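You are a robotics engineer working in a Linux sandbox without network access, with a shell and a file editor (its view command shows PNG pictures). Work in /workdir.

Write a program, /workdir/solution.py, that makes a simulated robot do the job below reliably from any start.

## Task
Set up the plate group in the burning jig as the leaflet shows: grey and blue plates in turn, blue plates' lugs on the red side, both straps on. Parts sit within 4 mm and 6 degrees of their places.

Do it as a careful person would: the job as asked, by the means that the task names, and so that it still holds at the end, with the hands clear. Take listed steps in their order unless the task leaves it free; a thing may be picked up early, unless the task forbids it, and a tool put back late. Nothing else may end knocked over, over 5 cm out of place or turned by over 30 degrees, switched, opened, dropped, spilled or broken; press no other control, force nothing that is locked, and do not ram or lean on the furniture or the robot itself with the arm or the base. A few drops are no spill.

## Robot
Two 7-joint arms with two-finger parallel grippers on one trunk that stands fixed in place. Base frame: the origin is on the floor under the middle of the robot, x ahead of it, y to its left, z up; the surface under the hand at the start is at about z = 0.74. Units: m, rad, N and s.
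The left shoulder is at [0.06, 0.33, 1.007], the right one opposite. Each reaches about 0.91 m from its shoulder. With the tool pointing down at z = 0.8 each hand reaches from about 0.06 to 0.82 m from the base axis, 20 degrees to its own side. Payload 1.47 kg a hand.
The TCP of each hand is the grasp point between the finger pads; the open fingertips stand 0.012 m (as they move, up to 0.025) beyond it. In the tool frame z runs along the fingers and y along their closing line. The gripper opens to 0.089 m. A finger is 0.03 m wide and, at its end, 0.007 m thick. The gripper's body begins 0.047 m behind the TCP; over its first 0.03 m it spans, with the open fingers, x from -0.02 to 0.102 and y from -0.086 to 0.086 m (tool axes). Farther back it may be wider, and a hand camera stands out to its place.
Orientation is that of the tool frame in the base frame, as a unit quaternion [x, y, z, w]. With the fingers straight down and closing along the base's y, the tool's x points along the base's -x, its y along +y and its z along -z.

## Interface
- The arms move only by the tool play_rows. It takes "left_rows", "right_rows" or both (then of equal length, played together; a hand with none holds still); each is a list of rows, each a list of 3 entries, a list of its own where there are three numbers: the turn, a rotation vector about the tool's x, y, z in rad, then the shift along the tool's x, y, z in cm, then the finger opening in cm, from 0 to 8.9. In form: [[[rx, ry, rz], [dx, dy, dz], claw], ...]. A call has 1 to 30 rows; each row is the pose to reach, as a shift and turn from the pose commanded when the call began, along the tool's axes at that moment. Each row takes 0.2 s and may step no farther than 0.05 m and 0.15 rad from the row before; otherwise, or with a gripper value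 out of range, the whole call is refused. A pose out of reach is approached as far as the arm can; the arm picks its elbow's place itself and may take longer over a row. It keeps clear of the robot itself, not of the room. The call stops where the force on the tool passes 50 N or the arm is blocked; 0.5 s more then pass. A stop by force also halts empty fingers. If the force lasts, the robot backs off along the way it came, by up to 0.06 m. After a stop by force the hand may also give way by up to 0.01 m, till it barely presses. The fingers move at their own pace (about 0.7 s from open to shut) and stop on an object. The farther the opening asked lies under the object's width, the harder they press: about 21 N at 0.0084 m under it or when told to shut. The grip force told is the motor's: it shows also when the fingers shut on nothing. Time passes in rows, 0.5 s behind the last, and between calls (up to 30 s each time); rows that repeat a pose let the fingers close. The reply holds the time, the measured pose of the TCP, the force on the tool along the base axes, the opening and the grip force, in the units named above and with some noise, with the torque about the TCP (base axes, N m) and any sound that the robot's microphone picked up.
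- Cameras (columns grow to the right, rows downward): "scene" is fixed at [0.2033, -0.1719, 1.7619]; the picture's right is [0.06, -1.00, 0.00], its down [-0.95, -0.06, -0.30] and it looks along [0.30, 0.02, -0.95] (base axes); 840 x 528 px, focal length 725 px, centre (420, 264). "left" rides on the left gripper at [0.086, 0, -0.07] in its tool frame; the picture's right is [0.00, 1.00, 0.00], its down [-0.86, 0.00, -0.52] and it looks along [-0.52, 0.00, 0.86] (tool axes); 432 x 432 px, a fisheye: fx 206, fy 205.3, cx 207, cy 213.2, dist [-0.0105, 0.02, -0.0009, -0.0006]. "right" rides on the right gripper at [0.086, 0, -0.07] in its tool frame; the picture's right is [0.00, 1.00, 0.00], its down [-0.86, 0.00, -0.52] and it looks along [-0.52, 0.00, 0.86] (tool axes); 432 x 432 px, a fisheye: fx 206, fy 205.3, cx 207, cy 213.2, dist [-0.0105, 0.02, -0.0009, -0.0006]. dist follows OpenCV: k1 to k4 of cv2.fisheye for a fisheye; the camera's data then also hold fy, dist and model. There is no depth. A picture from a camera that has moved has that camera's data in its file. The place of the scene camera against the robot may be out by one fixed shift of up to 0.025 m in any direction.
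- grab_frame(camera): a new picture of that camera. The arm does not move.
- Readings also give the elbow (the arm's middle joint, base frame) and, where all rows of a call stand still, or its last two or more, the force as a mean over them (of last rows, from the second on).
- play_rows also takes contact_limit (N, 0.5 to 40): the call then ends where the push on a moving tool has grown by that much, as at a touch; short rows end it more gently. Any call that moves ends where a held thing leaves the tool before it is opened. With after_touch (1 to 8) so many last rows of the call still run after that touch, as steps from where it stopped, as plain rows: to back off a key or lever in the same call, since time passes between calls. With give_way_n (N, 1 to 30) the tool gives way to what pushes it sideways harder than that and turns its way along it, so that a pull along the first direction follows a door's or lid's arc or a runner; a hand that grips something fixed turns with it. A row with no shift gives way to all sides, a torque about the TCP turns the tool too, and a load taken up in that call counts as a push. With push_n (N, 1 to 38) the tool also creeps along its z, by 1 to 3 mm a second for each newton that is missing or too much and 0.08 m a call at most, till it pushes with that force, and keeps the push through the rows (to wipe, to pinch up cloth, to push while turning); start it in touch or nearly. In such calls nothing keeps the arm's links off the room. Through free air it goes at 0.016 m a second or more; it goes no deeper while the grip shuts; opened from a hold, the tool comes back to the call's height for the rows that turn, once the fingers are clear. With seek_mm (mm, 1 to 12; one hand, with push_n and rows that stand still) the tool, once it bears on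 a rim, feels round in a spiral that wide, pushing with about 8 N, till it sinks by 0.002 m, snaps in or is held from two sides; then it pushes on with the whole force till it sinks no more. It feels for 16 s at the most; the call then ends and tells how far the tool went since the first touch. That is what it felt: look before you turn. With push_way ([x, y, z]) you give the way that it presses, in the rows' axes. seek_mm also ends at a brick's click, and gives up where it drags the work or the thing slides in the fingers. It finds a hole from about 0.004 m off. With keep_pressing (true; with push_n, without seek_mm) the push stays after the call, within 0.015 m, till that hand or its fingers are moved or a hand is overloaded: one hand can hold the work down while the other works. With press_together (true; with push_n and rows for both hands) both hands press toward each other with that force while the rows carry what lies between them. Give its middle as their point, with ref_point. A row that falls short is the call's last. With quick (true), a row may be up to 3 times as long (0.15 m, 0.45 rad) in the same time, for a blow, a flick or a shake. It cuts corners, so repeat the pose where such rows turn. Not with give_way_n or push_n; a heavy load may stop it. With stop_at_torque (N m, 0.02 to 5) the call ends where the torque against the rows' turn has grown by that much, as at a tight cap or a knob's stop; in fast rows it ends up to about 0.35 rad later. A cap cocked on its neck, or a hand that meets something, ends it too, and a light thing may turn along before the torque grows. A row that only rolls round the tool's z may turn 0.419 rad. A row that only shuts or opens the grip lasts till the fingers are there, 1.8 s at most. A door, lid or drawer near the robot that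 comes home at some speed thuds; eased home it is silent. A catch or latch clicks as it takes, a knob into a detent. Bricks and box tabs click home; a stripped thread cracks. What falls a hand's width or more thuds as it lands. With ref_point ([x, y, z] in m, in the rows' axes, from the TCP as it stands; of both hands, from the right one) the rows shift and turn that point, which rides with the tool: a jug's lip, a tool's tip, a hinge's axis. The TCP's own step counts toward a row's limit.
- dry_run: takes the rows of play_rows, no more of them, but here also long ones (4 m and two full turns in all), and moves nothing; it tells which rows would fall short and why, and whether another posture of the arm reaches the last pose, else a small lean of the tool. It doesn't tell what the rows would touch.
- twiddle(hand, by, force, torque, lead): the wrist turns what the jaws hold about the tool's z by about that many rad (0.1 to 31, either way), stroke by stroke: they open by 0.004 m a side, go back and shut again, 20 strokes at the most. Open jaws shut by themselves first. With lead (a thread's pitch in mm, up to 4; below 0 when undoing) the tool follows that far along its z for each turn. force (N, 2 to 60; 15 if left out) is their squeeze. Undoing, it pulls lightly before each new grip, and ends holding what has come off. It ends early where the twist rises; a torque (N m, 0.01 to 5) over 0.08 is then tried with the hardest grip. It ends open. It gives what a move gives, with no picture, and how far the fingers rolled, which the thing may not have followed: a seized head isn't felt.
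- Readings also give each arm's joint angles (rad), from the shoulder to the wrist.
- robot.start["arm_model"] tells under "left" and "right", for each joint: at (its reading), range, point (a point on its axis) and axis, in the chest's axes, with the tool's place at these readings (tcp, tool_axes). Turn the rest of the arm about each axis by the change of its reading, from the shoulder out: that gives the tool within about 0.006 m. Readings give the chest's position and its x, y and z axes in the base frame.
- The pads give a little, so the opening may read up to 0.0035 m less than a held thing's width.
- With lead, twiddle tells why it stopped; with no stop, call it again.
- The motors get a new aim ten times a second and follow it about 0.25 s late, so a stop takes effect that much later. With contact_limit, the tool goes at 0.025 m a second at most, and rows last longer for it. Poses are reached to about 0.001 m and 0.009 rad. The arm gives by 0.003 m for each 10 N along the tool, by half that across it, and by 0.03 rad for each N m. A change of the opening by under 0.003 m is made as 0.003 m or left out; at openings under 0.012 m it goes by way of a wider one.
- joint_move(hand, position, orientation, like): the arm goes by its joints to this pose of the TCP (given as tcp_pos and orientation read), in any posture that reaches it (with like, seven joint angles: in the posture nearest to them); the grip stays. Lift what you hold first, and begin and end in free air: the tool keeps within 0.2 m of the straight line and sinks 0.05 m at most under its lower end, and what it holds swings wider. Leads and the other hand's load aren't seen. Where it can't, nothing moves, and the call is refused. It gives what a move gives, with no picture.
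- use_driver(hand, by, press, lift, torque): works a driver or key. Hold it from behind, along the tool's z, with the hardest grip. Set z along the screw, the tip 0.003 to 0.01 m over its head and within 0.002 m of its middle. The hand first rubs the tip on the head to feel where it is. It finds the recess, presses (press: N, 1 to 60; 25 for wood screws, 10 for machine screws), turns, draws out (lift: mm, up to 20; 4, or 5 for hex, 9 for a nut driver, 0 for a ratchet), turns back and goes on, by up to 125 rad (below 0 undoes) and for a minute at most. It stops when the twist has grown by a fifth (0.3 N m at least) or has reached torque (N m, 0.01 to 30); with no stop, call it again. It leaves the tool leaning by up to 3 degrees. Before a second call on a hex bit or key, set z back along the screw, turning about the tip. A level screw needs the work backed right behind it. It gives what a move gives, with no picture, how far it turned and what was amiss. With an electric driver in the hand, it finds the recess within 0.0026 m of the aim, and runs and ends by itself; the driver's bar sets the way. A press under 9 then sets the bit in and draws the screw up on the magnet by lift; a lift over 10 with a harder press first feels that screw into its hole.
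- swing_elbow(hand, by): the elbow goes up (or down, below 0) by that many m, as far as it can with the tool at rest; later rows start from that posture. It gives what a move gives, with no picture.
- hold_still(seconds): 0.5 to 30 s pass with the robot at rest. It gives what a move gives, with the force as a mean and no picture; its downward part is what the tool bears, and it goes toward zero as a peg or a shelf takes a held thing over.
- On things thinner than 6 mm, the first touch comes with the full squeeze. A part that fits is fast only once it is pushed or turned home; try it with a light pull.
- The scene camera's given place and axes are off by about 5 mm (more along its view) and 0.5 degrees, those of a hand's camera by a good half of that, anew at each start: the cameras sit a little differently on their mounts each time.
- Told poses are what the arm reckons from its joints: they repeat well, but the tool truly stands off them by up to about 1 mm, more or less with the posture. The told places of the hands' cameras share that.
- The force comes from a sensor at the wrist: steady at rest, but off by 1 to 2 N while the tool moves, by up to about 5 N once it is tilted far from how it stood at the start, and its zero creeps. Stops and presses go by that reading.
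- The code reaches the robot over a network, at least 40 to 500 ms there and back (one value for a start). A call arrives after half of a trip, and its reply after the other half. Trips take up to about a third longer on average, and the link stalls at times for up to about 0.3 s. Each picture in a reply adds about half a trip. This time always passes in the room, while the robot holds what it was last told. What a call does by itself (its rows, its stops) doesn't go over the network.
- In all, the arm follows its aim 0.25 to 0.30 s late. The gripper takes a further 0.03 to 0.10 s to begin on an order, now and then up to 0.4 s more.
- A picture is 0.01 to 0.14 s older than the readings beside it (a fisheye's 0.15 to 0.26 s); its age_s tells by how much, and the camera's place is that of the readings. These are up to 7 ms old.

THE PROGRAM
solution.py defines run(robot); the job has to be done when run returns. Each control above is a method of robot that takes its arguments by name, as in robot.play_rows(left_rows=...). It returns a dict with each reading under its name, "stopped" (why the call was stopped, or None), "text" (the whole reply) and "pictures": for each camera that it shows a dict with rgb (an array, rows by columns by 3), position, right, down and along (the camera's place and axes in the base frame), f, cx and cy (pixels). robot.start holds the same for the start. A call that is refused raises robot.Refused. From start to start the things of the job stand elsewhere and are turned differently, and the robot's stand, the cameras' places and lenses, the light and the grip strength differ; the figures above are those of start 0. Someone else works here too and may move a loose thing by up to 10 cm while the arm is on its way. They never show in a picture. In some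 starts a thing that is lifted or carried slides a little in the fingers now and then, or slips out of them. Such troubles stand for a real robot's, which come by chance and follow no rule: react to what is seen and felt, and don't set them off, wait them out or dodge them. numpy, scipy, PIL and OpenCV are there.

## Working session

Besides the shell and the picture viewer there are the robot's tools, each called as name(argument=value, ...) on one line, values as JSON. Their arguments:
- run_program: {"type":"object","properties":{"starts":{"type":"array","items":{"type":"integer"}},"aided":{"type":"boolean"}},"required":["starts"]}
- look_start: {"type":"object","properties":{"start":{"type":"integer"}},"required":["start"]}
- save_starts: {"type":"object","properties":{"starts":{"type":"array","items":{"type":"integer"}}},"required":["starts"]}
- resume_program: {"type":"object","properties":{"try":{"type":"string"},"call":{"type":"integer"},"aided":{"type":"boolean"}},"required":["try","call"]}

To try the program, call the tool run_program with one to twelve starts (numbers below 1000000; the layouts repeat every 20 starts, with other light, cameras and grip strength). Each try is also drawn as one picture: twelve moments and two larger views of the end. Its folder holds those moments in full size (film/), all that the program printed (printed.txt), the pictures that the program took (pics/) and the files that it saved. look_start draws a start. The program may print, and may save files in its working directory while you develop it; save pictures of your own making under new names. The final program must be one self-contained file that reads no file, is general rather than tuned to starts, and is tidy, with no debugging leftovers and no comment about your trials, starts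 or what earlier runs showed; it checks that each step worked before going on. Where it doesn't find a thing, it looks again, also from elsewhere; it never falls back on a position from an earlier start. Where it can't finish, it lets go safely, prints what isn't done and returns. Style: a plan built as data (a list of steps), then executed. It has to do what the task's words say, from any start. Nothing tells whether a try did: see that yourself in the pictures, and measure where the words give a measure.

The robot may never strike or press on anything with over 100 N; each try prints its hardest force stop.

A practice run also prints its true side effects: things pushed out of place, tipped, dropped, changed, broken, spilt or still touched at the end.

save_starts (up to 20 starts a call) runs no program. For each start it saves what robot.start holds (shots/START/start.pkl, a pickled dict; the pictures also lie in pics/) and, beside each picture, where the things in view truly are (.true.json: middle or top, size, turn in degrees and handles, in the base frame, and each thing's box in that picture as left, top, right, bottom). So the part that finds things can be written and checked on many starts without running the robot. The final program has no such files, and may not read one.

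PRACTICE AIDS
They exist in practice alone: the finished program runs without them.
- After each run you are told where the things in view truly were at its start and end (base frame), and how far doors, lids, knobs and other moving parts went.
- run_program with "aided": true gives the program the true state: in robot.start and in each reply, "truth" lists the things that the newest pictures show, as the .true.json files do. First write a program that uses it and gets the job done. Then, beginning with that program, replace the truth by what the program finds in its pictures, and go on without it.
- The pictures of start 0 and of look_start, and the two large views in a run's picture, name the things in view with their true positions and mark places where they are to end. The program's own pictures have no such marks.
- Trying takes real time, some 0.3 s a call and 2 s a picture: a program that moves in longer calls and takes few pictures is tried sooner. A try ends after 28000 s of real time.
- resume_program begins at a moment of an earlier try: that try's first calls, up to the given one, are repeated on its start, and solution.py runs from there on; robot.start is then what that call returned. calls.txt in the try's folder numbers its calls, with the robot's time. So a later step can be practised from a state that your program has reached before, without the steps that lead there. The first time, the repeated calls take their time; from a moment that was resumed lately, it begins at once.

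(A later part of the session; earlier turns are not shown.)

```bash
cd /workdir && cat src/60_job.py
```

```text
# ---------------------------------------------------------------- the job

STATIONS = [np.array([x, y, TABLE]) for x, y in
            [(0.52, -0.2), (0.55, -0.55), (0.55, 0.15), (0.36, -0.2), (0.7, 0.1), (0.7, -0.5), (0.45, 0.32), (0.45, -0.66)]]
LANE = -0.21  # in the jig's frame: the strip of bare table before the red wall
MOST_LEAN = 25 * DEG  # of the hand against a part that it sets in
ATTEMPTS = 10


class Job:
    def __init__(self, robot):
        self.fence = Body("fence", FENCE, NEAREST_FENCE)
        self.bodies = [self.fence]
        self.right, self.left = (Arm(robot, side, self.bodies, self.fence) for side in ("right", "left"))
        self.arm = self.right
        self.overviews, self.stations = [], list(STATIONS)
        self.jig, self.leaflet, self.slots = None, None, []

    @property
    def parts(self):
        return [body for body in self.bodies if isinstance(body, Part)]

    def park(self, arm):
        place = np.array([0.34, 0.5 * arm.sign, 1.1])
        arm.go(tool_pose(place, arm.bearing(place) + np.clip(arm.roll, -2, 2)))

    def use(self, arm):
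        if arm is not self.arm:
            self.park(self.arm)
            self.arm = arm
        return arm

    def clear_the_view(self):
        for arm in (self.left, self.right):
            arm.move(placed(arm.pose, z=max(arm.pose[2, 3], 1.05)))
        self.park(self.left)

    # ------------------------------------------------------------ finding things

    def look_round(self, point, distance, rolls, **options):
        near = norm((point - self.right.shoulder)[:2]) < 0.85
        return self.use(self.right if near else self.left).look_round(point, distance, rolls, **options)

    def prepare(self, views, body):
        """Get the views ready for finding the body among the others."""
        others = [other for other in self.bodies if other.pose is not None and other is not body]
        return [view.expect(others) for view in views]

    def candidates(self, body, guesses, views, leeway, levels, pivot=None, count=4):
        """Poses near the guesses that suit the prepared views, other than those of known parts."""
        guesses = np.reshape(guesses, (-1, 4, 4))
        guesses = np.tile(guesses, (max(1, 3 * count // len(guesses)), 1, 1))
        poses = search(body.shape, guesses, views, leeway, levels, 3 * count, pivot)
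        if isinstance(body, Part):
            poses = poses[resting_gaps(poses, body.shape, views[0].known) > -4 * MM]
            for twin in (other for other in views[0].known if other.shape is body.shape):
                poses = poses[norm(poses[:, :3] @ np.r_[body.shape.middle, 1] - twin.middle, axis=1) > 9 * MM]
        return [refine(body.shape, pose, views, leeway, pivot=pivot) for pose in varied(body.shape, poses, count)]

    def fit(self, body, guesses, views, leeway, pivot=None, levels=(1, 1, 0, 0), least=(0.55, 0.6)):
        """The body's pose near one of the guesses, or None where the views do not bear it out."""
        poses = self.candidates(body, guesses, self.prepare(views, body), leeway, levels, pivot) if views else []
        best = max(poses, key=lambda pose: merit(body.shape, pose, views), default=None)  #DEV
        print("   fit", body.name, fmt(best), best is not None and support(body.shape, best, views), len(views), truth(body, best))  #DEV
        poses = [pose for pose in poses if np.all(support(body.shape, pose, views) > least)]
        return max(poses, key=lambda pose: merit(body.shape, pose, views), default=None)

    def find_standing(self, body, step, yaws, stance=np.eye(4), least=(0.55, 0.6)):
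        """Look over the table, from ever more places, for a body that stands on it; True if it is found."""
        guesses = table_grid(BENCH[0], BENCH[1] + (0.1, 0), step * MM, yaws) @ stance
        leeway = spread(step / 2, step / 2, 0.3, 0, 0, max(4, (yaws[1] - yaws[0]) / 3))
        views = self.overviews
        while True:
            body.pose = self.fit(body, guesses, views, leeway, inv(stance), (2, 2, 1, 1, 0, 0)[2 * (step < 15):], least)
            if body.pose is not None or not self.stations:
                return body.pose is not None
            views = self.look_round(self.stations.pop(0), 0.4, (-75, 0, 75), leans=(24, 36, 48))
            self.overviews += views

    def find_fixture(self, name, shape, yaws, **options):
        body = Body(name, shape)
        if not self.find_standing(body, 20, yaws, **options):
            raise Trouble(f"the {name} is nowhere to be seen")
        self.bodies.append(body)
        return body

    def find_jig(self):
        self.jig = self.find_fixture("jig", JIG, range(0, 360, 20), least=(0.4, 0.6))
        self.fence.pose = shift(*self.jig.pose[:3, 3]) @ FENCE_FROM_JIG

    def find_leaflet(self):
        self.leaflet = self.find_fixture("leaflet", LEAFLET, range(-60, 61, 6), stance=turn(Y, -LEAFLET_SLOPE), least=(0.3, 0.7))

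    def measure_jig(self):
        """See the jig from all round: that gives its pose and the camera's true place on the hand."""
        views = []
        for roll, x, y, lean in [(120, 0, 0, 0), (60, 0, 0.06, 0), (0, 0.02, 0, 30),
                                 (0, -0.04, -0.06, 0), (-90, 0, 0.05, 0), (-100, 0, -0.02, 0)]:
            views += self.look_round(self.jig.pose[:3, 3] + (x, y, 0.06), 0.235, [roll], leans=(lean, lean + 12))
        if len(views) < 4:
            raise Trouble("the jig cannot be seen from all round")
        self.jig.pose = calibrate(JIG, self.jig.pose, self.prepare(views, self.jig))
        print("   jig", fmt(self.jig.pose), untwist(inv(self.right.mount) @ views[0].mount) * 1e3, support(JIG, self.jig.pose, views))  #DEV
        if min(support(JIG, self.jig.pose, views)) < 0.6:
            raise Trouble("the views of the jig do not agree")
        for view in self.overviews:
            view.mount = views[0].mount if view.mount is self.right.mount else view.mount
        self.right.mount = views[0].mount
        self.leaflet.pose = refine(LEAFLET, self.leaflet.pose, self.prepare(self.overviews + views, self.leaflet),
                                   spread(5, 5, 0, 0, 0, 2), (5, 4, 3, 2), turn(Y, LEAFLET_SLOPE))
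        self.bodies.append(Body("edge of the table", OFF_TABLE, self.jig.pose))
        self.slots += [self.jig.pose @ plate_goal(slot) for slot in range(9)]

    def find_plates(self, kind, count):
        face = MATERIALS[kind.shape.materials[0]]
        faces = [(face, -50, 50, y - 2.5, y + 2.5, 32, 118) for y in row_of(count, 36)]
        filled = Shape(rack_parts(count)[:1] + faces, 20 * MM, telling=faces)
        rack = self.find_fixture(kind.name + " rack", filled, range(-90, 90, 15), least=(0.4, 0.6))
        rack.shape = Shape(rack_parts(count), 14 * MM)
        seats = [shift(0, y * MM, 8 * MM) for y in row_of(count, 36)]
        plates = [Part(kind.name, kind.shape, rack.pose @ seat, kind) for seat in seats]
        self.bodies += plates
        views = self.look_round(rack.middle + 0.07 * Z, 0.25, (-75, 0, 75))
        self.overviews += views
        closer = self.fit(rack, rack.pose, views, spread(3, 3, 0, 0, 0, 1.5))
        rack.pose = rack.pose if closer is None else closer
        for plate, seat in 2 * list(zip(plates, seats)):
            poses = [self.fit(plate, slot_stances(rack.pose @ seat @ side, 2), views, spread(1, 0.3, 0, 0.7, 0, 0.2), SLOT_PIVOT, (1, 0))
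                     for side in (np.eye(4), HALF_TURN)]
            poses = [pose for pose in poses if pose is not None]
            plate.pose = max(poses, key=lambda pose: merit(kind.shape, pose, views), default=plate.pose)
            plate.sure = bool(poses)
        self.slots += [rack.pose @ seat for seat in seats]

    def find_strap(self, kind):
        strap = Part(kind.name, kind.shape, kind=kind)
        self.bodies.append(strap)
        if not self.find_standing(strap, 12, range(0, 180, 20)):
            self.seek(strap)

    def best_resting(self, part, guesses, views, leeway, levels):
        """The pose near the guesses that suits the views best and rests on something, or None."""
        def worth(pose):
            gap = resting_gaps(pose[None], part.shape, views[0].known)[0]
            return merit(part.shape, pose, views) - 10 * max(abs(gap) - 2 * MM, 0)

        return max(self.candidates(part, guesses, views, leeway, levels, count=10), key=worth, default=None)

    def examine(self, part):
        """Look closely at where the part is taken to be; True where it is found there."""
        views = self.prepare(self.look_round(part.middle, 0.23 if part.kind.is_plate else 0.19, (-110, 0, 110)), part)
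        pose, part.sure = part.pose, False
        if len(views) < 2:
            return False
        for leeway, levels in ((spread(6, 6, 6, 6, 6, 6), (2, 1, 1, 1, 0, 0)), (spread(4, 4, 4, 3, 3, 3), (1, 1, 0, 0))):
            pose = self.best_resting(part, [pose, pose, *pose @ look_alikes(part.kind)], views, leeway, levels)
            if pose is None:
                return False
        print("   examine", part.name, fmt(pose), support(part.shape, pose, views), len(views), truth(part, pose))  #DEV
        if min(support(part.shape, pose, views)) > 0.62:
            part.pose, part.sure = pose, True
        return part.sure

    def seek(self, part):
        """Find a part however it has come to lie, beginning where it was last known to be."""
        last = STATIONS[0] if part.pose is None else np.r_[part.middle[:2], TABLE + 0.04]
        known = [slot @ side for slot in self.slots for side in (np.eye(4), HALF_TURN)] + [part.pose] * (part.pose is not None)
        for station in [last, *sorted(STATIONS, key=lambda point: norm(point - last))]:
            part.pose = None
            views = self.prepare(self.look_round(station, 0.3, (-110, 0, 110)), part)
            if views:
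                guesses = np.concatenate([known, resting_guesses(part.shape, views, station)])
                part.pose = self.best_resting(part, guesses, views, spread(10, 10, 10, 12, 12, 12), (2, 2, 2, 1, 1, 1, 0, 0))
                print("   seek", part.name, fmt(part.pose), part.pose is not None and support(part.shape, part.pose, views), truth(part, part.pose))  #DEV
            if part.pose is not None and min(support(part.shape, part.pose, views)) > 0.3 and self.examine(part):
                return
        part.pose = None
        raise Trouble(f"the {part.name} is nowhere to be seen")

    # ------------------------------------------------------------ choosing grips

    def goals(self, part):
        """The poses in which the part is in place: a strap fits either way round."""
        goal = self.jig.pose @ part.goal
        return [goal] if part.kind.is_plate else [goal, goal @ HALF_TURN]

    def in_place(self, part):
        errors = [untwist(about(shift(*-part.shape.middle), inv(goal) @ part.pose)) for goal in self.goals(part)]
        return any(norm(error[:3]) < 3.2 * MM and norm(error[3:]) < 4.5 * DEG for error in errors)

    def goal_costs(self, part, holds):
        """For each goal (rows) and hold (columns), how awkward the hand would be; from 2 on, too awkward."""
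        width, costs = handle_grips(part.kind).width, []
        for goal in self.goals(part):
            tools = goal @ holds
            highest = shift(z=0.015 * part.kind.is_plate) @ tools
            blocked = ~self.right.reaches(tools) | (self.right.room(highest, width + PLAY, [part]) < 0) | (lean_of(holds) > MOST_LEAN)
            camera_side = tools[:, :3, 0] @ self.jig.pose[:3, 1]
            costs.append(0.5 * tightness(self.right.room(tools, width, [part])) + 0.25 * (1 + camera_side) * part.kind.is_plate + 2 * blocked)
        return np.array(costs)

    def rated_holds(self, arm, part, grips):
        """Those of the grips that the arm can take where the part lies, as (cost, grips, hold)."""
        tools = part.pose @ grips.holds
        boxes = hand_boxes(grips.width + PLAY)
        usable = (lean_of(tools) < 55 * DEG) & arm.reaches(tools) & arm.reaches(shift(z=0.05) @ tools) & (lowest(tools, boxes) > -MM)
        holds, costs, tools = grips.holds[usable], grips.costs[usable], tools[usable]
        room = np.minimum(*(clearance(tools @ shift(z=back), boxes, arm.obstacles(part)) for back in (0, -0.02)))
        costs = costs + 0.8 * lean_of(tools) + tightness(room) + 0.5 * tightness(clearance(tools, boxes, [self.leaflet]) / 8)
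        holds, costs = holds[room > 0.5 * MM], costs[room > 0.5 * MM]
        if arm is self.right and grips.by_handle:
            stood_up = (lean_of(holds) > MOST_LEAN) & part.kind.is_plate
            final = np.where(stood_up[:, None, None], straight_holds(holds), holds)
            costs += np.minimum(self.goal_costs(part, final).min(0), 1) + 0.5 * stood_up
        return [(cost, grips, hold) for cost, hold in zip(costs, holds)]

    def approach(self, part):
        """Bring a hand over the part, the right one if it can; the grips and the hold that it is lined up for, or None."""
        for arm in (self.right, self.left):
            if norm((part.middle - arm.shoulder)[:2]) > (0.74 if arm is self.right else 0.8):
                continue
            choices = [choice for grips in (handle_grips(part.kind), *rim_grips(part.kind)) for choice in self.rated_holds(arm, part, grips)]
            for _ in range(6):
                if choices:
                    _, grips, hold = min(choices, key=lambda choice: choice[0])
                    self.use(arm).opening = grips.width + PLAY
                    if arm.try_go(part.pose @ hold @ shift(z=-0.045)):
                        return grips, hold
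                    choices = [choice for choice in choices if np.abs(choice[2] - hold)[:3, :3].max() > 0.1]
        return None

    # ------------------------------------------------------------ handling parts

    def drag(self, part):
        """Press the shut fingers on a part that is hemmed in, and draw it toward the freest side."""
        arm, shape = self.use(self.right), part.shape
        ways = [turn(Z, yaw * DEG)[:3, 0] * 0.05 for yaw in range(0, 360, 30)]
        slides = [twist(np.outer(np.linspace(0.1, 1, 10), np.r_[way, 0, 0, 0])) for way in ways]
        slide = max(slides, key=lambda slide: clearance(slide @ part.pose, shape.boxes, arm.obstacles(part)).sum())
        spots = apply(part.pose, shape.spots[(shape.spot_normals @ part.pose[2, :3] > 0.6) & (shape.spot_weights > 0)])
        arm.opening = 0
        for spot in spots[np.argsort(norm(spots - part.middle, axis=1))]:
            tools = np.array([tool_pose(spot, yaw * DEG) @ turn(Y, lean * DEG) @ shift(z=-fingertip(0))
                              for lean in (0, 25, -25) for yaw in range(0, 360, 30)])
            tools = tools[arm.reaches(tools) & arm.reaches(slide[-1] @ tools) & (clearance(tools, hand_boxes(0), arm.obstacles(part)) > 5 * MM)]
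            if any(arm.try_go(shift(z=0.03) @ tool) for tool in tools[:3]):
                arm.feel(shift(z=-0.035) @ arm.pose, limit=3, step=2 * MM)
                arm.play(slide @ arm.pose, push_n=6)
                print("   dragged", slide[-1][:2, 3], arm.force)  #DEV
                arm.move(shift(z=0.05) @ arm.pose, step=0.015)
                return
        raise Trouble(f"neither hand can get at the {part.name}")

    def take(self, part, grips, hold):
        """From over the part, check that it is still there and close the fingers on it."""
        arm = self.arm
        if part.kind.is_plate and tilt(part.pose) < 5 * DEG:
            pose = self.fit(part, slot_stances(part.pose, 4), [arm.look()], spread(0.5, 0.2, 0.1, 0.5, 0.1, 0.2), SLOT_PIVOT)
        else:
            pose = self.fit(part, part.pose, [arm.look()], spread(1.5, 1.5, 0.2, 0.2, 0.2, 1), level_pivot(part))
        if pose is None:
            raise Trouble(f"the {part.name} is not where it was")
        part.pose, tool = pose, pose @ hold
        print("   take", arm.side, grips.width, "hold", fmt(hold), "lean", round(lean_of(tool) / DEG))  #DEV
        on_table = lowest(tool, hand_boxes(arm.opening)) < 2 * MM
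        if arm.feel(tool @ shift(z=-0.03), tool @ shift(z=-4 * MM * on_table), limit=5):
            raise Trouble(f"the fingers met something on their way to the {part.name}")
        if on_table and arm.feel(tool @ shift(z=3 * MM), limit=4, step=MM):
            print("   table at", round(lowest(arm.pose, hand_boxes(arm.opening)) * 1e3, 1), arm.force)  #DEV
            arm.move(shift(z=1.5 * MM) @ arm.pose)
        arm.squeeze()
        print("   gap", arm.gap, arm.force)  #DEV
        if abs(arm.gap - grips.width) > 3.5 * MM:
            raise Trouble(f"the fingers missed the {part.name}")
        arm.load, arm.in_hand = part, inv(hold)

    def lift_clear(self):
        """Draw the hand and its load out, by the freest way, till they are clear of everything."""
        arm = self.arm
        ways = [Z, *(way for way in np.vstack([arm.load.pose[:3, :3].T, -arm.load.pose[:3, :3].T]) if way[2] > 0.1),
                *(unit(Z + way) for way in (X, -X, Y, -Y))]
        paths = [twist(np.outer(np.arange(0.005, 0.2, 0.005), np.r_[way, 0, 0, 0])) @ arm.pose for way in ways]
        rooms = [arm.room(path) for path in paths]
        best = np.argmax([np.minimum(room, 0).sum() + min(room.max(), 18 * MM) for room in rooms])
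        if arm.feel(paths[best][np.argmax(np.minimum(rooms[best], 18 * MM))], limit=20):
            raise Trouble(f"the {arm.load.name} is caught")

    def measure_load(self):
        """See how the load lies in the fingers now; the view."""
        arm, part = self.arm, self.arm.load
        view, pivot = arm.look(), part.kind.handle_pose
        slid = np.array([shift(z=-slide * MM) @ view.tool @ arm.in_hand for slide in (0, 3, 6, 9)])
        turned = slid[:, None] @ about(pivot, twist(np.outer(np.arange(-90, 91, 3) * DEG, np.r_[0, 0, 0, arm.in_hand[1, :3]])))
        leeway = spread(0.5, 1.5, 2, 2, 1.5, 0.7) if part.kind.is_plate else spread(1.5, 1.5, 2, 3, 2, 3)
        for guesses, least in ((slid, 0.7), (turned, 0.55)):
            pose = self.fit(part, guesses, [view], leeway, pivot, (2, 1, 1, 0, 0), least)
            if pose is not None:
                print("   in hand", fmt(inv(view.tool @ arm.in_hand) @ pose))  #DEV
                part.pose, arm.in_hand = pose, inv(view.tool) @ pose
                return view
        raise Trouble(f"the {part.name} cannot be made out in the fingers")

    def swing_up(self, pose):
        """The tool's poses that swing the held plate from the pose, on its lower edge, to upright."""
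        arm, kind = self.arm, self.arm.load.kind
        hold = inv(arm.in_hand)
        points, held = under_pads(kind.shape.boxes[kind.handle], hold[None])
        pivot = shift(*np.average(points, 0, held[0] + 1e-3))
        upright = placed(turn(Z, heading(pose[:3, 0])), *pose[:3, 3])
        shares = np.linspace(0, 1, 25)[1:, None]
        plates = pose @ twist(shares * untwist(inv(pose) @ upright))
        plates[:, 2, 3] -= lowest(plates, kind.shape.boxes)
        holds = about(pivot, twist(shares * untwist(straight_holds(hold) @ inv(hold)) * [0, 0, 0, 1, 1, 1])) @ hold
        holds[:, 2, 3] -= shares[:, 0] ** 2 * np.clip(holds[-1, 2, 3] - straight_holds(hold)[2, 3], 2 * MM, 6 * MM)
        return plates, holds

    def can_swing_up(self):
        arm, part = self.arm, self.arm.load
        edge = apply(part.pose, [0.05 * X, -0.05 * X])
        plates, holds = self.swing_up(part.pose)
        room = clearance(np.concatenate([[arm.pose], plates @ holds]), hand_boxes(arm.gap), arm.obstacles())
        return (edge[:, 2].max() < TABLE + 6 * MM and room.min() >= min(room[0], 4 * MM) and arm.reaches(plates @ holds).all()
                and clearance(plates[4:], part.shape.boxes, arm.obstacles()).min() > 3 * MM and arm.can_follow(plates @ holds))

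    def stand_up(self):
        """Stand the held plate up on its lower edge, with the grip eased so that the lug turns in it."""
        arm, part = self.arm, self.arm.load
        in_touch = self.can_swing_up()
        for _ in range(4):
            if not in_touch:
                self.lift_clear()
                self.measure_load()
                lean = lean_of(arm.in_hand)
                if lean < 10 * DEG:
                    return
                self.touch_down(lambda poses: np.abs(tilt(poses) - max(lean - 35 * DEG, 0)) + 5 * np.abs(poses[:, 2, 0]))
            plates, holds = self.swing_up(part.pose)
            arm.squeeze(arm.gap - EASE)
            print("   eased", arm.gap, arm.force)  #DEV
            done = arm.play(plates @ holds)
            print("   swung", arm.gap, arm.force, truth(part, plates[-1]))  #DEV
            arm.in_hand, in_touch = inv(holds[-1]), False
            arm.squeeze()
            if not done:
                break
        raise Trouble(f"the {part.name} does not swing up")

    def free_spot(self):
        spots = np.array([self.jig.pose @ shift(LANE, y) for y in np.arange(-0.3, 0.4, 0.03)])
        free = clearance(spots, boxes_mm([(-80, 80, -150, 150, 0, 100)]), self.arm.obstacles())
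        wanted = 0 if self.arm is self.left else self.jig.pose[1, 3]
        return spots[np.argmin(np.abs(spots[:, 1, 3] - wanted) - 20 * np.minimum(free, 0)), :3, 3]

    def touch_down(self, cost):
        """Lower the load onto a free spot of the table, turned so that the cost of its pose is least."""
        arm, shape, spot = self.arm, self.arm.load.shape, self.free_spot()
        tools = np.array([tool_pose(spot, yaw * DEG) @ turn(axis, lean * DEG) for yaw in range(0, 360, 30)
                          for axis in (X, Y, unit(X + Y), unit(X - Y)) for lean in range(-60, 61, 10)])
        tools[:, :2, 3] += spot[:2] - (tools @ arm.in_hand)[:, :2] @ np.r_[shape.middle, 1]
        tools[:, 2, 3] -= lowest(tools @ arm.in_hand, shape.boxes)
        boxes = hand_boxes(arm.opening)
        high = np.maximum(MM - lowest(tools, boxes), 0)
        tools[:, 2, 3] += high
        across = np.abs((tools @ arm.in_hand)[:, :3, 0] @ self.jig.pose[:3, 1])
        costs = cost(tools @ arm.in_hand) + 0.3 * lean_of(tools) + 30 * high + 0.2 * across + 0.05 * norm(tools[:, :3, 0] - arm.pose[:3, 0], axis=1)
        usable = arm.reaches(tools) & arm.reaches(shift(z=0.04) @ tools) & (clearance(tools, boxes, arm.obstacles()) > 0.02)
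        if not any(arm.try_go(shift(z=0.04) @ tool) for tool in tools[usable][np.argsort(costs[usable])[:8]]):
            raise Trouble(f"the {arm.side} hand has no clear way to the bare table")
        arm.feel(shift(z=-0.043) @ arm.pose, limit=4, step=3 * MM)

    def set_down(self):
        """Leave the load on the bare table: a plate lying flat, a strap standing."""
        self.touch_down(lambda poses: np.arccos(np.abs(poses[:, 2, 1]).clip(0, 1)) if self.arm.load.kind.is_plate else tilt(poses))
        self.arm.release(0.08)

    def over_lane(self, pose, beside):
        """The load's pose moved over the bare table, level with a point along the jig's y."""
        spot = apply(self.jig.pose, [LANE, apply(inv(self.jig.pose), beside)[1], 0])
        shape = self.arm.load.shape
        return shift(*(spot - apply(pose, shape.middle))[:2], 0.055 - lowest(pose, shape.boxes)) @ pose

    def set_in(self, part):
        """Carry the part low over the bare table to the jig, and lower it into its place."""
        arm = self.arm
        goal = self.goals(part)[self.goal_costs(part, inv(arm.in_hand)[None]).argmin()]
        aside = self.jig.pose[:3, 1] * -15 * MM
        depth, ready = (0.07, shift(*aside[:2], 0.092)) if part.kind.is_plate else (0.008, shift(z=0.03))
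        via = [self.over_lane(pose, pose[:3, 3]) @ inv(arm.in_hand) for pose in (part.pose, ready @ goal)]
        arm.go(via[1], via[:1])
        for x, y in [(0, 0), (0, 0), (0, 1.2), (0, -1.2), (1, 0), (-1, 0)]:
            arm.go(ready @ goal @ inv(arm.in_hand))
            view = self.measure_load()
            if self.goal_costs(part, inv(arm.in_hand)[None]).min() >= 2:
                raise Trouble(f"the {part.name} has turned in the fingers")
            jig = refine(JIG, self.jig.pose, self.prepare([view], self.jig), spread(0.3, 0.3), reaches=(2, 1.5, 1.5))
            seated = jig @ shift(x * MM, y * MM) @ inv(self.jig.pose) @ goal @ inv(arm.in_hand)
            arm.move(shift(z=depth + 0.012) @ seated)
            caught = arm.feel(shift(z=depth + 0.008) @ seated, shift(z=depth - 0.011) @ seated, limit=5, step=2 * MM)
            if part.kind.is_plate and not caught:
                arm.feel(shift(z=-3 * MM) @ seated, limit=8)
            short = (arm.pose - seated)[2, 3]
            print("   short", round(short * 1e3, 1), arm.force, "jig moved", (jig - self.jig.pose)[:2, 3] * 1e3)  #DEV
            if short < max(depth / 4, 3 * MM):
                return
            arm.move(shift(z=depth + 0.015) @ seated, step=0.01)
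        raise Trouble(f"the {part.name} does not go into its place")

    def seen_in_place(self, part, views):
        leeway = spread(0.7, 0.2, 0.7, 0.2, 0.3, 0.2) if part.kind.is_plate else spread(1, 1, 1, 1, 1, 1.5)
        pose = self.fit(part, self.goals(part), views, leeway)
        part.pose = part.pose if pose is None else pose
        part.sure = pose is not None and self.in_place(part)
        return part.sure

    def handle(self, part):
        """Take the part and set it in or, where this grip will not do, leave it where a better one can be had."""
        part.sure = False
        choice, arm = self.approach(part), self.arm
        if not choice:
            self.drag(part)
            return
        self.take(part, *choice)
        fit_to_set_in = choice[0].by_handle and arm is self.right
        if fit_to_set_in and part.kind.is_plate and lean_of(arm.in_hand) > MOST_LEAN:
            self.stand_up()
        self.lift_clear()
        if fit_to_set_in and self.goal_costs(part, inv(arm.in_hand)[None]).min() < 2:
            self.set_in(part)
            arm.release()
            self.seen_in_place(part, [arm.look()])
        else:
            self.set_down()
            self.examine(part)

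    def let_go(self):
        """Free the hand, putting its load on the table first where there is a way to."""
        try:
            if self.arm.load:
                self.lift_clear()
                self.set_down()
                return
        except Trouble as trouble:
            print(f"Letting go where the hand is: {trouble}.")
        self.arm.release()

    def settle(self, part):
        """Handle the part till it is seen in its place."""
        for _ in range(ATTEMPTS):
            if not part.sure:
                self.seek(part)
            if self.in_place(part):
                return
            try:
                self.handle(part)
            except Trouble as trouble:
                print(f"Trying again: {trouble}.")
                self.let_go()
        if not (part.sure and self.in_place(part)):
            raise Trouble(f"the {part.name} could not be put in its place")

    def install(self, kind, goal):
        part = min((part for part in self.parts if part.kind is kind and part.goal is None),
                   key=lambda part: norm(part.middle - self.jig.middle))
        part.goal = goal
        if not kind.is_plate:
            self.examine(part)
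        self.settle(part)

    def check_straps(self):
        views = self.look_round(self.jig.pose[:3, 3] + 0.12 * Z, 0.2, (-70, 70))
        for part in self.parts:
            if not part.kind.is_plate and not self.seen_in_place(part, views):
                self.settle(part)

    def withdraw(self):
        self.park(self.arm)

    def give_up(self):
        self.let_go()
        self.withdraw()


@dataclass(frozen=True)
class Step:
    title: str
    action: callable
    arguments: tuple = ()


PLAN = [
    Step("clear the view", Job.clear_the_view),
    Step("find the jig", Job.find_jig),
    Step("find the leaflet", Job.find_leaflet),
    Step("measure the jig", Job.measure_jig),
    Step("find the blue plates", Job.find_plates, (BLUE, 4)),
    Step("find the grey plates", Job.find_plates, (GREY, 5)),
    Step("find the red strap", Job.find_strap, (RED,)),
    Step("find the black strap", Job.find_strap, (BLACK,)),
    *[Step(f"put a {kind.name} in slot {slot + 1}", Job.install, (kind, plate_goal(slot)))
      for slot, kind in enumerate([GREY, BLUE] * 4 + [GREY])],
    Step("put the red strap on the blue plates' lugs", Job.install, (RED, strap_goal(RED))),
    Step("put the black strap on the grey plates' lugs", Job.install, (BLACK, strap_goal(BLACK))),
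    Step("check that both straps sit", Job.check_straps),
    Step("take the hand away", Job.withdraw),
]


def run(robot):
    job = Job(robot)
    for number, step in enumerate(PLAN):
        try:
            print("STEP", step.title)  #DEV
            step.action(job, *step.arguments)
        except (Trouble, robot.Refused) as trouble:
            print(f"Stopped: {trouble}. Not done: " + "; ".join(left.title for left in PLAN[number:]))
            with suppress(Trouble, robot.Refused):
                job.give_up()
            return
```

```bash
cd /workdir && cat src/30_vision.py src/50_parts.py
```

```text
# ---------------------------------------------------------------- seeing

BLURS = (0.8, 1.8, 4.0)


@dataclass(frozen=True)
class Lens:
    """A fisheye lens as OpenCV models it."""
    size: tuple
    focal: tuple
    centre: tuple
    dist: tuple

    def _stretch(self, angle):
        square = angle * angle
        k = self.dist
        return 1 + square * (k[0] + square * (k[1] + square * (k[2] + square * k[3])))

    def pixels(self, points):
        radius = np.maximum(np.hypot(points[..., 0], points[..., 1]), 1e-9)
        angle = np.arctan2(radius, points[..., 2])
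        scale = angle * self._stretch(np.minimum(angle, 1.4)) / radius
        return np.stack([self.centre[i] + self.focal[i] * scale * points[..., i] for i in (0, 1)], -1)

    @lru_cache(maxsize=None)
    def rays(self):
        """The unit ray of each pixel, row by row."""
        rows, columns = np.indices(self.size).reshape(2, -1)
        plane = (np.stack([columns, rows], 1) - self.centre) / self.focal
        angle = bent = norm(plane, axis=1, keepdims=True)
        for _ in range(8):
            angle = bent / self._stretch(angle)
        return np.hstack([unit(plane) * np.sin(angle), np.cos(angle)])


def camera_pose(picture):
    axes = np.array([picture["right"], picture["down"], picture["along"]]).T
    return twist(np.r_[picture["position"], Rotation.from_matrix(axes).as_rotvec()])


class View:
    """One picture of a hand camera, with the pose and the opening that the hand had."""

    def __init__(self, picture, tool, mount, opening):
        self.rgb = np.ascontiguousarray(picture["rgb"], np.float32)
        self.lens = Lens(self.rgb.shape[:2], (picture["f"], picture["fy"]),
                         (picture["cx"] - 0.5, picture["cy"] - 0.5), tuple(picture["dist"]))
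        self.tool, self.mount = tool, mount
        self.usable = self._usable_pixels(opening)
        self.edge_fields = [self._edge_field(blur) for blur in BLURS]
        self.known, self.depth, self.colours, self.alike = [], None, None, None

    @property
    def camera(self):
        return self.tool @ self.mount

    def _usable_pixels(self, opening):
        rays = self.lens.rays()
        own = grown(hand_boxes(opening)[:7], 1.5 * MM)
        free = np.isinf(ray_entry(self.mount[:3, 3], rays @ self.mount[:3, :3].T, own).min(1))
        free = (free & (rays[:, 2] > np.cos(62 * DEG))).reshape(self.lens.size)
        free[:3], free[-3:], free[:, :3], free[:, -3:] = False, False, False, False
        return free.ravel()

    def _edge_field(self, blur):
        """At each pixel the edge's normal at twice its angle, of length 0 (none) to 1 (clear)."""
        image = cv2.GaussianBlur(np.sqrt(self.rgb + 10), (0, 0), blur)
        gx, gy = (cv2.Sobel(image, cv2.CV_32F, *order, scale=blur / 8) for order in ((1, 0), (0, 1)))
        xx, xy, yy = (gx * gx).sum(2), (gx * gy).sum(2), (gy * gy).sum(2)
        return np.stack([xx - yy, 2 * xy]).reshape(2, -1) / (xx + yy + 0.06).ravel()

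    def expect(self, known):
        """Note what the known bodies hide, and which colours they do not account for."""
        camera = self.camera
        rays = self.lens.rays() @ camera[:3, :3].T
        depth = np.where(self.usable, np.inf, 0)
        material = np.full(len(rays), ANY)
        for body in known:
            box = hull(body.shape.boxes)[0]
            way = apply(body.pose, box.mean(0)) - camera[:3, 3]
            tangent = way @ way - norm(box[1] - box[0]) ** 2 / 4
            near = np.flatnonzero(self.usable & (rays @ way > (np.sqrt(tangent) if tangent > 0 else -1)))
            entry = ray_entry(apply(inv(body.pose), camera[:3, 3]), rays[near] @ body.pose[:3, :3], body.shape.boxes)
            front = entry.min(1) < depth[near]
            depth[near[front]] = entry[front].min(1)
            material[near[front]] = body.shape.materials[entry[front].argmin(1)]
        ground = camera[:3, 3] + rays * ((TABLE - camera[2, 3]) / np.minimum(rays[:, 2:], -1e-6))
        bare = np.isinf(depth) & (ground[:, :2] > BENCH[0]).all(1) & (ground[:, :2] < BENCH[1]).all(1)
        tints = self.tints()
        tints -= commonest(tints[bare if bare.sum() > 2000 else self.usable])
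        colours = np.array([likeness(tints, ranges) for ranges in LOOKS.values()] + [np.where(np.isinf(depth), -1, 0)])
        unexplained = np.maximum(-colours[material, np.arange(len(rays))], 0)
        self.alike = colours > -0.5
        self.colours = np.minimum(colours, unexplained).astype(np.float32)
        self.known, self.depth = list(known), depth.astype(np.float32)
        return self

    def tints(self):
        red, green, blue = cv2.GaussianBlur(self.rgb, (0, 0), 1.0).reshape(-1, 3).T + 3
        return np.log(np.stack([red / green, blue / green, red + green + blue], 1))

    def index(self, pixels):
        rows, columns = self.lens.size
        return (np.clip(pixels[..., 1] + 0.5, 0, rows - 1).astype(np.int32) * columns
                + np.clip(pixels[..., 0] + 0.5, 0, columns - 1).astype(np.int32))

    def colour_at(self, points, material):
        """How well the colour seen at the points suits an unknown thing of that material; 0 where hidden."""
        points = apply(inv(self.camera), points)
        index = self.index(self.lens.pixels(points))
        return self.colours[material, index] * (norm(points, axis=1) < self.depth[index])

    def shows(self, shape, pose, points):
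        """Which of the shape's points are hidden neither by itself nor by anything known."""
        places = apply(pose, points)
        seen = self.usable[self.index(self.lens.pixels(apply(inv(self.camera), places)))]
        for frame, boxes in [(pose, shape.boxes)] + [(body.pose, body.shape.boxes) for body in self.known]:
            eye = apply(inv(frame), self.camera[:3, 3])
            seen &= ray_entry(eye, apply(inv(frame), places) - eye, grown(boxes, -0.2 * MM)).min(1) > 1
        return seen

    def nearest_edges(self, pixels, normals, reach):
        """Offsets along the normals to the likeliest edge within reach, and its contrast."""
        steps = np.arange(-reach - 1.5, reach + 1.51, 0.5)
        lines = pixels[:, None] + steps[:, None] * normals[:, None]
        beside = (normals[:, ::-1] * (1, -1))[:, None]
        profile = sum(cv2.remap(self.rgb, (lines + k * beside).astype(np.float32), None, cv2.INTER_CUBIC)
                      for k in (-1.2, 0, 1.2)) / 3
        slope = norm(profile[:, 3:] - profile[:, :-3], axis=2)
        before, here, after = slope[:, :-2], slope[:, 1:-1], slope[:, 2:]
        steps = steps[1:-4] + 0.75
        peaks = here * ((here >= before) & (here >= after))
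        best = np.arange(len(pixels)), (np.sqrt(peaks) * np.exp(-(steps / reach) ** 2)).argmax(1)
        bend = np.minimum(before[best] - 2 * here[best] + after[best], -1e-6)
        return steps[best[1]] + np.clip(0.25 * (before[best] - after[best]) / bend, -0.5, 0.5), peaks[best]


def commonest(tints):
    """The tint that most of the pixels share."""
    tints = tints[::7]
    middle = np.median(tints, 0)
    for _ in range(4):
        distance = norm((tints - middle) * (1, 1, 0.15), axis=1)
        middle = np.median(tints[distance <= np.median(distance)], 0)
    return middle


def likeness(tints, ranges):
    """From 1 for tints well inside the ranges to -1 for those well outside."""
    result = np.ones(len(tints), np.float32)
    for values, (low, high), softness in zip(tints.T, ranges, (0.04, 0.06, 0.2)):
        result = np.minimum(result, np.minimum(values - low, high - values) / softness)
    return np.maximum(result, -1)


def match(shape, poses, views, level):
    """For each pose, how well the shape's colours and its edges agree with the views."""
    if len(poses) > 500:
        return np.hstack([match(shape, part, views, level) for part in np.array_split(poses, len(poses) // 250)])
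    colour, outline = np.zeros((2, len(poses)))
    for view in views:
        local = (inv(view.camera) @ poses).astype(np.float32)
        axes, origin = local[:, :3, :3].transpose(0, 2, 1), local[:, None, :3, 3]
        eye = -(axes @ local[:, :3, 3:])[..., 0]

        def project(points):
            points = points.astype(np.float32) @ axes + origin
            return view.lens.pixels(points), np.sqrt(np.einsum("...i,...i", points, points))

        def height_over(points, normals):
            return eye @ normals.T - (points * normals).sum(1)

        pixels, distance = project(shape.spots)
        index = view.index(pixels)
        facing = np.maximum(height_over(shape.spots, shape.spot_normals) / distance, 0)
        facing *= distance < view.depth[index] + 2 * MM
        colour += (view.colours[shape.spot_materials, index] * facing) @ shape.spot_weights
        if level is not None:
            pixels, distance = project(shape.edges)
            index = view.index(pixels)
            dx, dy = np.moveaxis(project(shape.edges + MM * shape.edge_ways)[0] - pixels, -1, 0)
            cos, sin = (field[index] for field in view.edge_fields[level])
            along = (cos * (dy * dy - dx * dx) - sin * 2 * dx * dy) / (dx * dx + dy * dy + 1e-6)
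            facing = np.maximum(*(height_over(shape.edges, normals) for normals in shape.edge_normals)) > 0
            facing &= distance < view.depth[index] + 2 * MM
            outline += np.average((np.maximum(along, 0) ** 2 - 0.2) * facing, 1, shape.edge_weights)
    return np.array([colour, outline]) / len(views)


def varied(shape, poses, count):
    """The first so many of the poses, but where there is a choice only a third from any patch of the table."""
    counters = defaultdict(itertools.count)
    ranks = [next(counters[x, y]) for x, y in (poses[:, :2] @ np.r_[shape.middle, 1] // 0.08).tolist()]
    return poses[np.argsort(np.greater_equal(ranks, count / 3), kind="stable")[:count]]


def search(shape, poses, views, leeway, levels=(2, 2, 1, 1, 0, 0), keep=12, pivot=None):
    """Climb from the best of the poses by ever smaller random steps; the results, best first."""
    random = np.random.default_rng(0)
    pivot = shift(*shape.middle) if pivot is None else pivot
    for level, count in ((None, 100 * keep), (levels[0], keep)):
        if len(poses) > count:
            poses = varied(shape, poses[np.argsort(-match(shape, poses, views, level).sum(0))], count)
    tries = 10 * np.count_nonzero(leeway)
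    for level, size in zip(levels, np.geomspace(1, 0.12, len(levels))):
        steps = random.normal(size=(len(poses), tries, 6)) * leeway * size
        steps *= random.random(steps.shape) < 0.7
        steps[:, 0] = 0
        trials = poses[:, None] @ about(pivot, twist(steps))
        scores = match(shape, trials.reshape(-1, 4, 4), views, level).sum(0).reshape(-1, tries)
        poses = trials[np.arange(len(poses)), scores.argmax(1)]
    return poses[np.argsort(-scores.max(1))]


def sight_edges(shape, pose, view, reach):
    """Which edge points of the shape are seen, their normals in the picture and the edges found there."""
    seen = view.shows(shape, pose, shape.edges)
    points, local = shape.edges[seen], inv(view.camera) @ pose
    pixels = view.lens.pixels(apply(local, points))
    normals = unit(view.lens.pixels(apply(local, points + MM * shape.edge_ways[seen])) - pixels)[:, ::-1] * (1, -1)
    offsets, contrast = view.nearest_edges(pixels, normals, reach) if seen.any() else np.zeros((2, 0))
    return seen, normals, offsets, contrast


def refine(shape, pose, views, leeway, reaches=(3, 2, 1.5, 1.5), pivot=None, mount_leeway=spread()):
    """Fit the pose to the edges by robust least squares; with mount_leeway, the views' mount too."""
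    pivot = shift(*shape.middle) if pivot is None else pivot
    scale = np.r_[leeway, mount_leeway]
    basis = np.diag(scale)[scale > 0]
    state, mounts = np.zeros(len(basis)), [view.mount for view in views]

    def unpack(values):
        change = values @ basis
        return pose @ about(pivot, twist(change[:6])), twist(change[6:])

    for reach in reaches:
        variants = [unpack(values) for values in [state, *(state + 0.01 * np.eye(len(state)))]]
        system, target = np.eye(len(state)), -state
        for view, mount in zip(views, mounts):
            seen, normals, offsets, contrast = sight_edges(shape, variants[0][0], view, reach)
            points = np.array([apply(inv(view.tool @ mount @ change) @ variant, shape.edges[seen]) for variant, change in variants])
            moved = (view.lens.pixels(points) * normals).sum(2)
            slopes = (moved[1:] - moved[0]) / 0.01
            weights = np.clip((contrast - 6) / 15, 0, 1) / (1 + (3 * offsets / reach) ** 2)
            system += (slopes * weights) @ slopes.T
            target += (slopes * weights) @ offsets
        state += np.linalg.solve(system, target)
        for view, mount in zip(views, mounts):
            view.mount = mount @ unpack(state)[1]
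    return unpack(state)[0]


def support(shape, pose, views):
    """The shares of the shape's visible edges and of its visible faces that the views bear out."""
    edges, faces, telling = np.array([[0, 4 * len(views)], [0, 0.002], [0.001, 0.002]])
    for view in views:
        seen, _, offsets, contrast = sight_edges(shape, pose, view, 1.5)
        edges += shape.edge_weights[seen] @ ((np.abs(offsets) < 1) & (contrast > 9)), shape.edge_weights[seen].sum()
        facing = (unit(apply(inv(pose), view.camera[:3, 3]) - shape.spots) * shape.spot_normals).sum(1)
        alike = view.alike[shape.spot_materials, view.index(view.lens.pixels(apply(inv(view.camera) @ pose, shape.spots)))]
        weights = np.maximum(facing, 0) * np.maximum(shape.spot_weights, 0) * view.shows(shape, pose, shape.spots)
        faces += weights @ alike, weights.sum()
        telling += weights @ (alike & shape.telling_spots), weights @ shape.telling_spots
    return np.array([np.divide(*edges), min(np.divide(*faces), np.divide(*telling) + 0.3)])


def merit(shape, pose, views):
    return match(shape, pose[None], views, 0).sum() + support(shape, pose, views) @ (1, 0.3)


def calibrate(shape, pose, views):
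    """Fit the camera's mount to views of an upright thing from several sides; the thing's pose."""
    seen = [search(shape, np.tile(pose, (6, 1, 1)), [view], spread(4, 4, 3, 0, 0, 1))[0] for view in views]
    slopes = np.vstack([np.hstack([np.eye(3), -view.tool[:3, :3]]) for view in views] + [10 * np.eye(6)[2]])
    places = np.r_[np.ravel([found[:3, 3] for found in seen]), 10 * TABLE]
    solution = np.linalg.lstsq(slopes, places, rcond=None)[0]
    for view in views:
        view.mount = shift(*solution[3:]) @ view.mount
    return refine(shape, placed(seen[0], *solution[:2], TABLE), views, spread(3, 3, 0.15, 0, 0, 2),
                  reaches=(3, 2, 2, 1.5, 1.5), mount_leeway=spread(3, 3, 3, 0.3, 0.3, 0.3))


# ---------------------------------------------------------------- parts and grips

HALF_TURN = turn(Z, np.pi)
SLOT_PIVOT = shift(z=16 * MM)  # a plate leans in its slot about this height
PLAY = 14 * MM  # how much wider than a part the fingers open
EASE = 2.5 * MM  # an opening this much under a lug's width lets it turn in the grip


@dataclass(frozen=True, eq=False)
class Kind:
    """A kind of part. Its handle is the box by which it is set in: the lug or the post."""
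    name: str
    shape: Shape
    handle: int
    is_plate: bool

    @property
    def handle_pose(self):
        return shift(*self.shape.boxes[self.handle].mean(0))


GREY = Kind("grey plate", GREY_PLATE, -2, True)
BLUE = Kind("blue plate", BLUE_PLATE, -2, True)
RED = Kind("red strap", RED_STRAP, 1, False)
BLACK = Kind("black strap", BLACK_STRAP, 1, False)


@dataclass(eq=False)
class Part(Body):
    kind: Kind = None
    goal: np.ndarray = None  # in the jig's frame
    sure: bool = False  # seen at its pose since it was last handled


@dataclass(frozen=True, eq=False)
class Grips:
    """Tool poses in a part's frame that take it across one width, with a cost for the poorer ones."""
    width: float
    by_handle: bool
    holds: np.ndarray
    costs: np.ndarray


def plate_goal(slot):
    """Slots count from the left, seen from the red wall. Every other plate has its lug on the red side."""
    return shift(0, (36 - 9 * slot) * MM, 10 * MM) @ turn(Z, np.pi * slot)


def strap_goal(kind):
    return shift((-35 if kind is RED else 35) * MM, 0, 138 * MM) @ turn(Z, np.pi / 2)


def holds_round(frames, width, leans, offsets, depths):
    """Tool poses that come down the frames' z and close along their y, varied in degrees and mm."""
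    return np.array([frame @ turn(X, np.pi) for frame in frames])[:, None] @ np.array([
        leant @ shift(offset * MM, 0, depth * MM - fingertip(width))
        for leant in twist(np.outer(leans, [0, 0, 0, 0, DEG, 0])) for offset in offsets for depth in depths])


def under_pads(box, holds):
    """Points that fill the box, and for each hold which of them lie between the pads."""
    points = np.random.default_rng(0).uniform(*box, (300, 3))
    x, _, z = (inv(holds)[:, :3] @ np.c_[points, np.ones(300)].T).transpose(1, 0, 2)
    return points, (np.abs(x) < 15 * MM) & (z < fingertip(0))


@lru_cache(maxsize=None)
def handle_grips(kind):
    if kind.is_plate:
        width, yaws, offsets, depths = 22 * MM, (-90, 90), range(-16, 17, 2), range(-1, 10)
    else:
        width, yaws, offsets, depths = 16 * MM, range(0, 360, 30), (-8, -4, 0, 4, 8), range(0, 13, 2)
    frames = [kind.handle_pose @ turn(Z, yaw * DEG) for yaw in yaws]
    holds = holds_round(frames, width, range(-130, 131, 10), offsets, depths).reshape(-1, 4, 4)
    cover = under_pads(kind.shape.boxes[kind.handle], holds)[1].mean(1)
    gap = np.minimum(*(box_gaps(holds, hand_boxes(opening), kind.shape.boxes[:kind.handle]) for opening in (width, width + PLAY)))
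    off_middle = np.abs(inv(holds)[:, 0] @ kind.handle_pose[:, 3])
    costs = -2 * np.sqrt(cover) + 0.4 * lean_of(holds) + 10 * off_middle + 0.2 * np.abs(holds[:, 1, 1]) + tightness(gap)
    usable = (cover > 0.25) & (gap > 0.6 * MM)
    return Grips(width, True, holds[usable], costs[usable])


@lru_cache(maxsize=None)
def rim_grips(kind):
    """Grips on the broad box, good only for getting a part out of a corner."""
    middle, size = kind.shape.middle, np.ptp(kind.shape.boxes[0], axis=0)
    result = []
    for across in np.eye(3)[size < 0.03]:
        width, (a, b) = size @ across, np.eye(3)[across == 0]
        frames = [twist(np.r_[middle + out * np.maximum(size / 2 - 0.012, 0) + along * share * size,
                              Rotation.from_matrix(np.c_[np.cross(across, out), across, out]).as_rotvec()])
                  for out, along in ((a, b), (-a, b), (b, a), (-b, a)) for share in (-0.36, -0.18, 0, 0.18, 0.36)]
        holds = holds_round(frames, width, range(-45, 46, 15), [0], (0, 4, 8, 12)).reshape(-1, 4, 4)
        tips = holds[:, :3] @ [0, 0, fingertip(width), 1]
        usable = box_gaps(holds, hand_boxes(width + 2 * MM), kind.shape.boxes) > 0.5 * MM
        result.append(Grips(width, False, holds[usable], 1 + 15 * norm(tips - middle, axis=1)[usable]))
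    return result


def straight_holds(holds):
    """The holds from straight above that the holds on a lug turn into when the plate is stood up."""
    return np.array([tool_pose([35 * MM, 0, 115 * MM + fingertip(0)], yaw * DEG) for yaw in (-90, 90)])[(holds[..., 0, 1] > 0) * 1]


def tightness(gaps):
    """0 for gaps of 4 mm and more, rising to 1 for none."""
    return np.clip(1 - gaps / (4 * MM), 0, 1) ** 2


def table_grid(low, high, step, yaws):
    return twist([[x, y, TABLE, 0, 0, yaw * DEG] for x in np.arange(low[0], high[0], step)
                  for y in np.arange(low[1], high[1], step) for yaw in yaws])


def level_pivot(body):
    """A pivot in the body's middle that has the table's axes."""
    return inv(body.pose) @ shift(*body.middle)


def slot_stances(pose, most):
    """The poses that a plate takes as it leans to and fro in a slot, by up to so many degrees."""
    return pose @ about(SLOT_PIVOT, twist(np.outer(range(-most, most + 1, 2), [0, 0, 0, DEG, 0, 0])))


def resting_guesses(shape, views, point, count=30000):
    """Random poses, many of them square to the table, round spots where the views show the shape's colour."""
    random = np.random.default_rng(0)
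    spots = np.r_[point[:2], TABLE] + random.uniform((-0.25, -0.25, 0), (0.25, 0.25, 0.17), (10 * count, 3))
    votes = sum(view.colour_at(spots, shape.materials[0]) for view in views)
    spots = spots[np.argsort(-votes)[:int(1.5e5 * np.prod(np.sort(np.ptp(shape.boxes[0], axis=0))[1:]))]]
    square = Rotation.from_rotvec(np.outer(random.uniform(0, np.pi, count), Z)) * Rotation.create_group("O")[np.arange(count) % 24]
    rotations = np.vstack([square.as_rotvec(), Rotation.random(count, random).as_rotvec()])
    poses = twist(np.c_[random.normal(random.choice(spots, 2 * count), 0.008), rotations]) @ shift(*-shape.middle)
    heights = lowest(poses, shape.boxes[:1])
    poses[:, 2, 3] -= np.where(random.random(2 * count) < 0.3, heights, np.minimum(heights, 0))
    return poses


def resting_gaps(poses, shape, bodies):
    """How far the shape is from the table and the bodies; below 0 where its broad box pierces them."""
    gaps = [lowest(poses, shape.boxes)]
    for body in bodies:
        solid = body.shape.boxes[:1] if isinstance(body, Part) else body.shape.boxes[body.shape.materials != ANY]
        local = inv(body.pose) @ poses
        gaps += [box_gaps(local, shape.boxes[:1], solid), box_gaps(local, shape.boxes, body.shape.boxes).clip(0)]
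    return np.min(gaps, 0)


def look_alikes(kind):
    """Turns of a part that leave its broad box nearly as it was."""
    if kind.is_plate:
        turns = [turn(Y, quarter * np.pi / 2) @ turn(Z, half * np.pi) for quarter in range(4) for half in range(2)]
    else:
        turns = [turn(X, eighth * np.pi / 4) for eighth in range(8)]
    return about(shift(*kind.shape.middle), np.array(turns))
```

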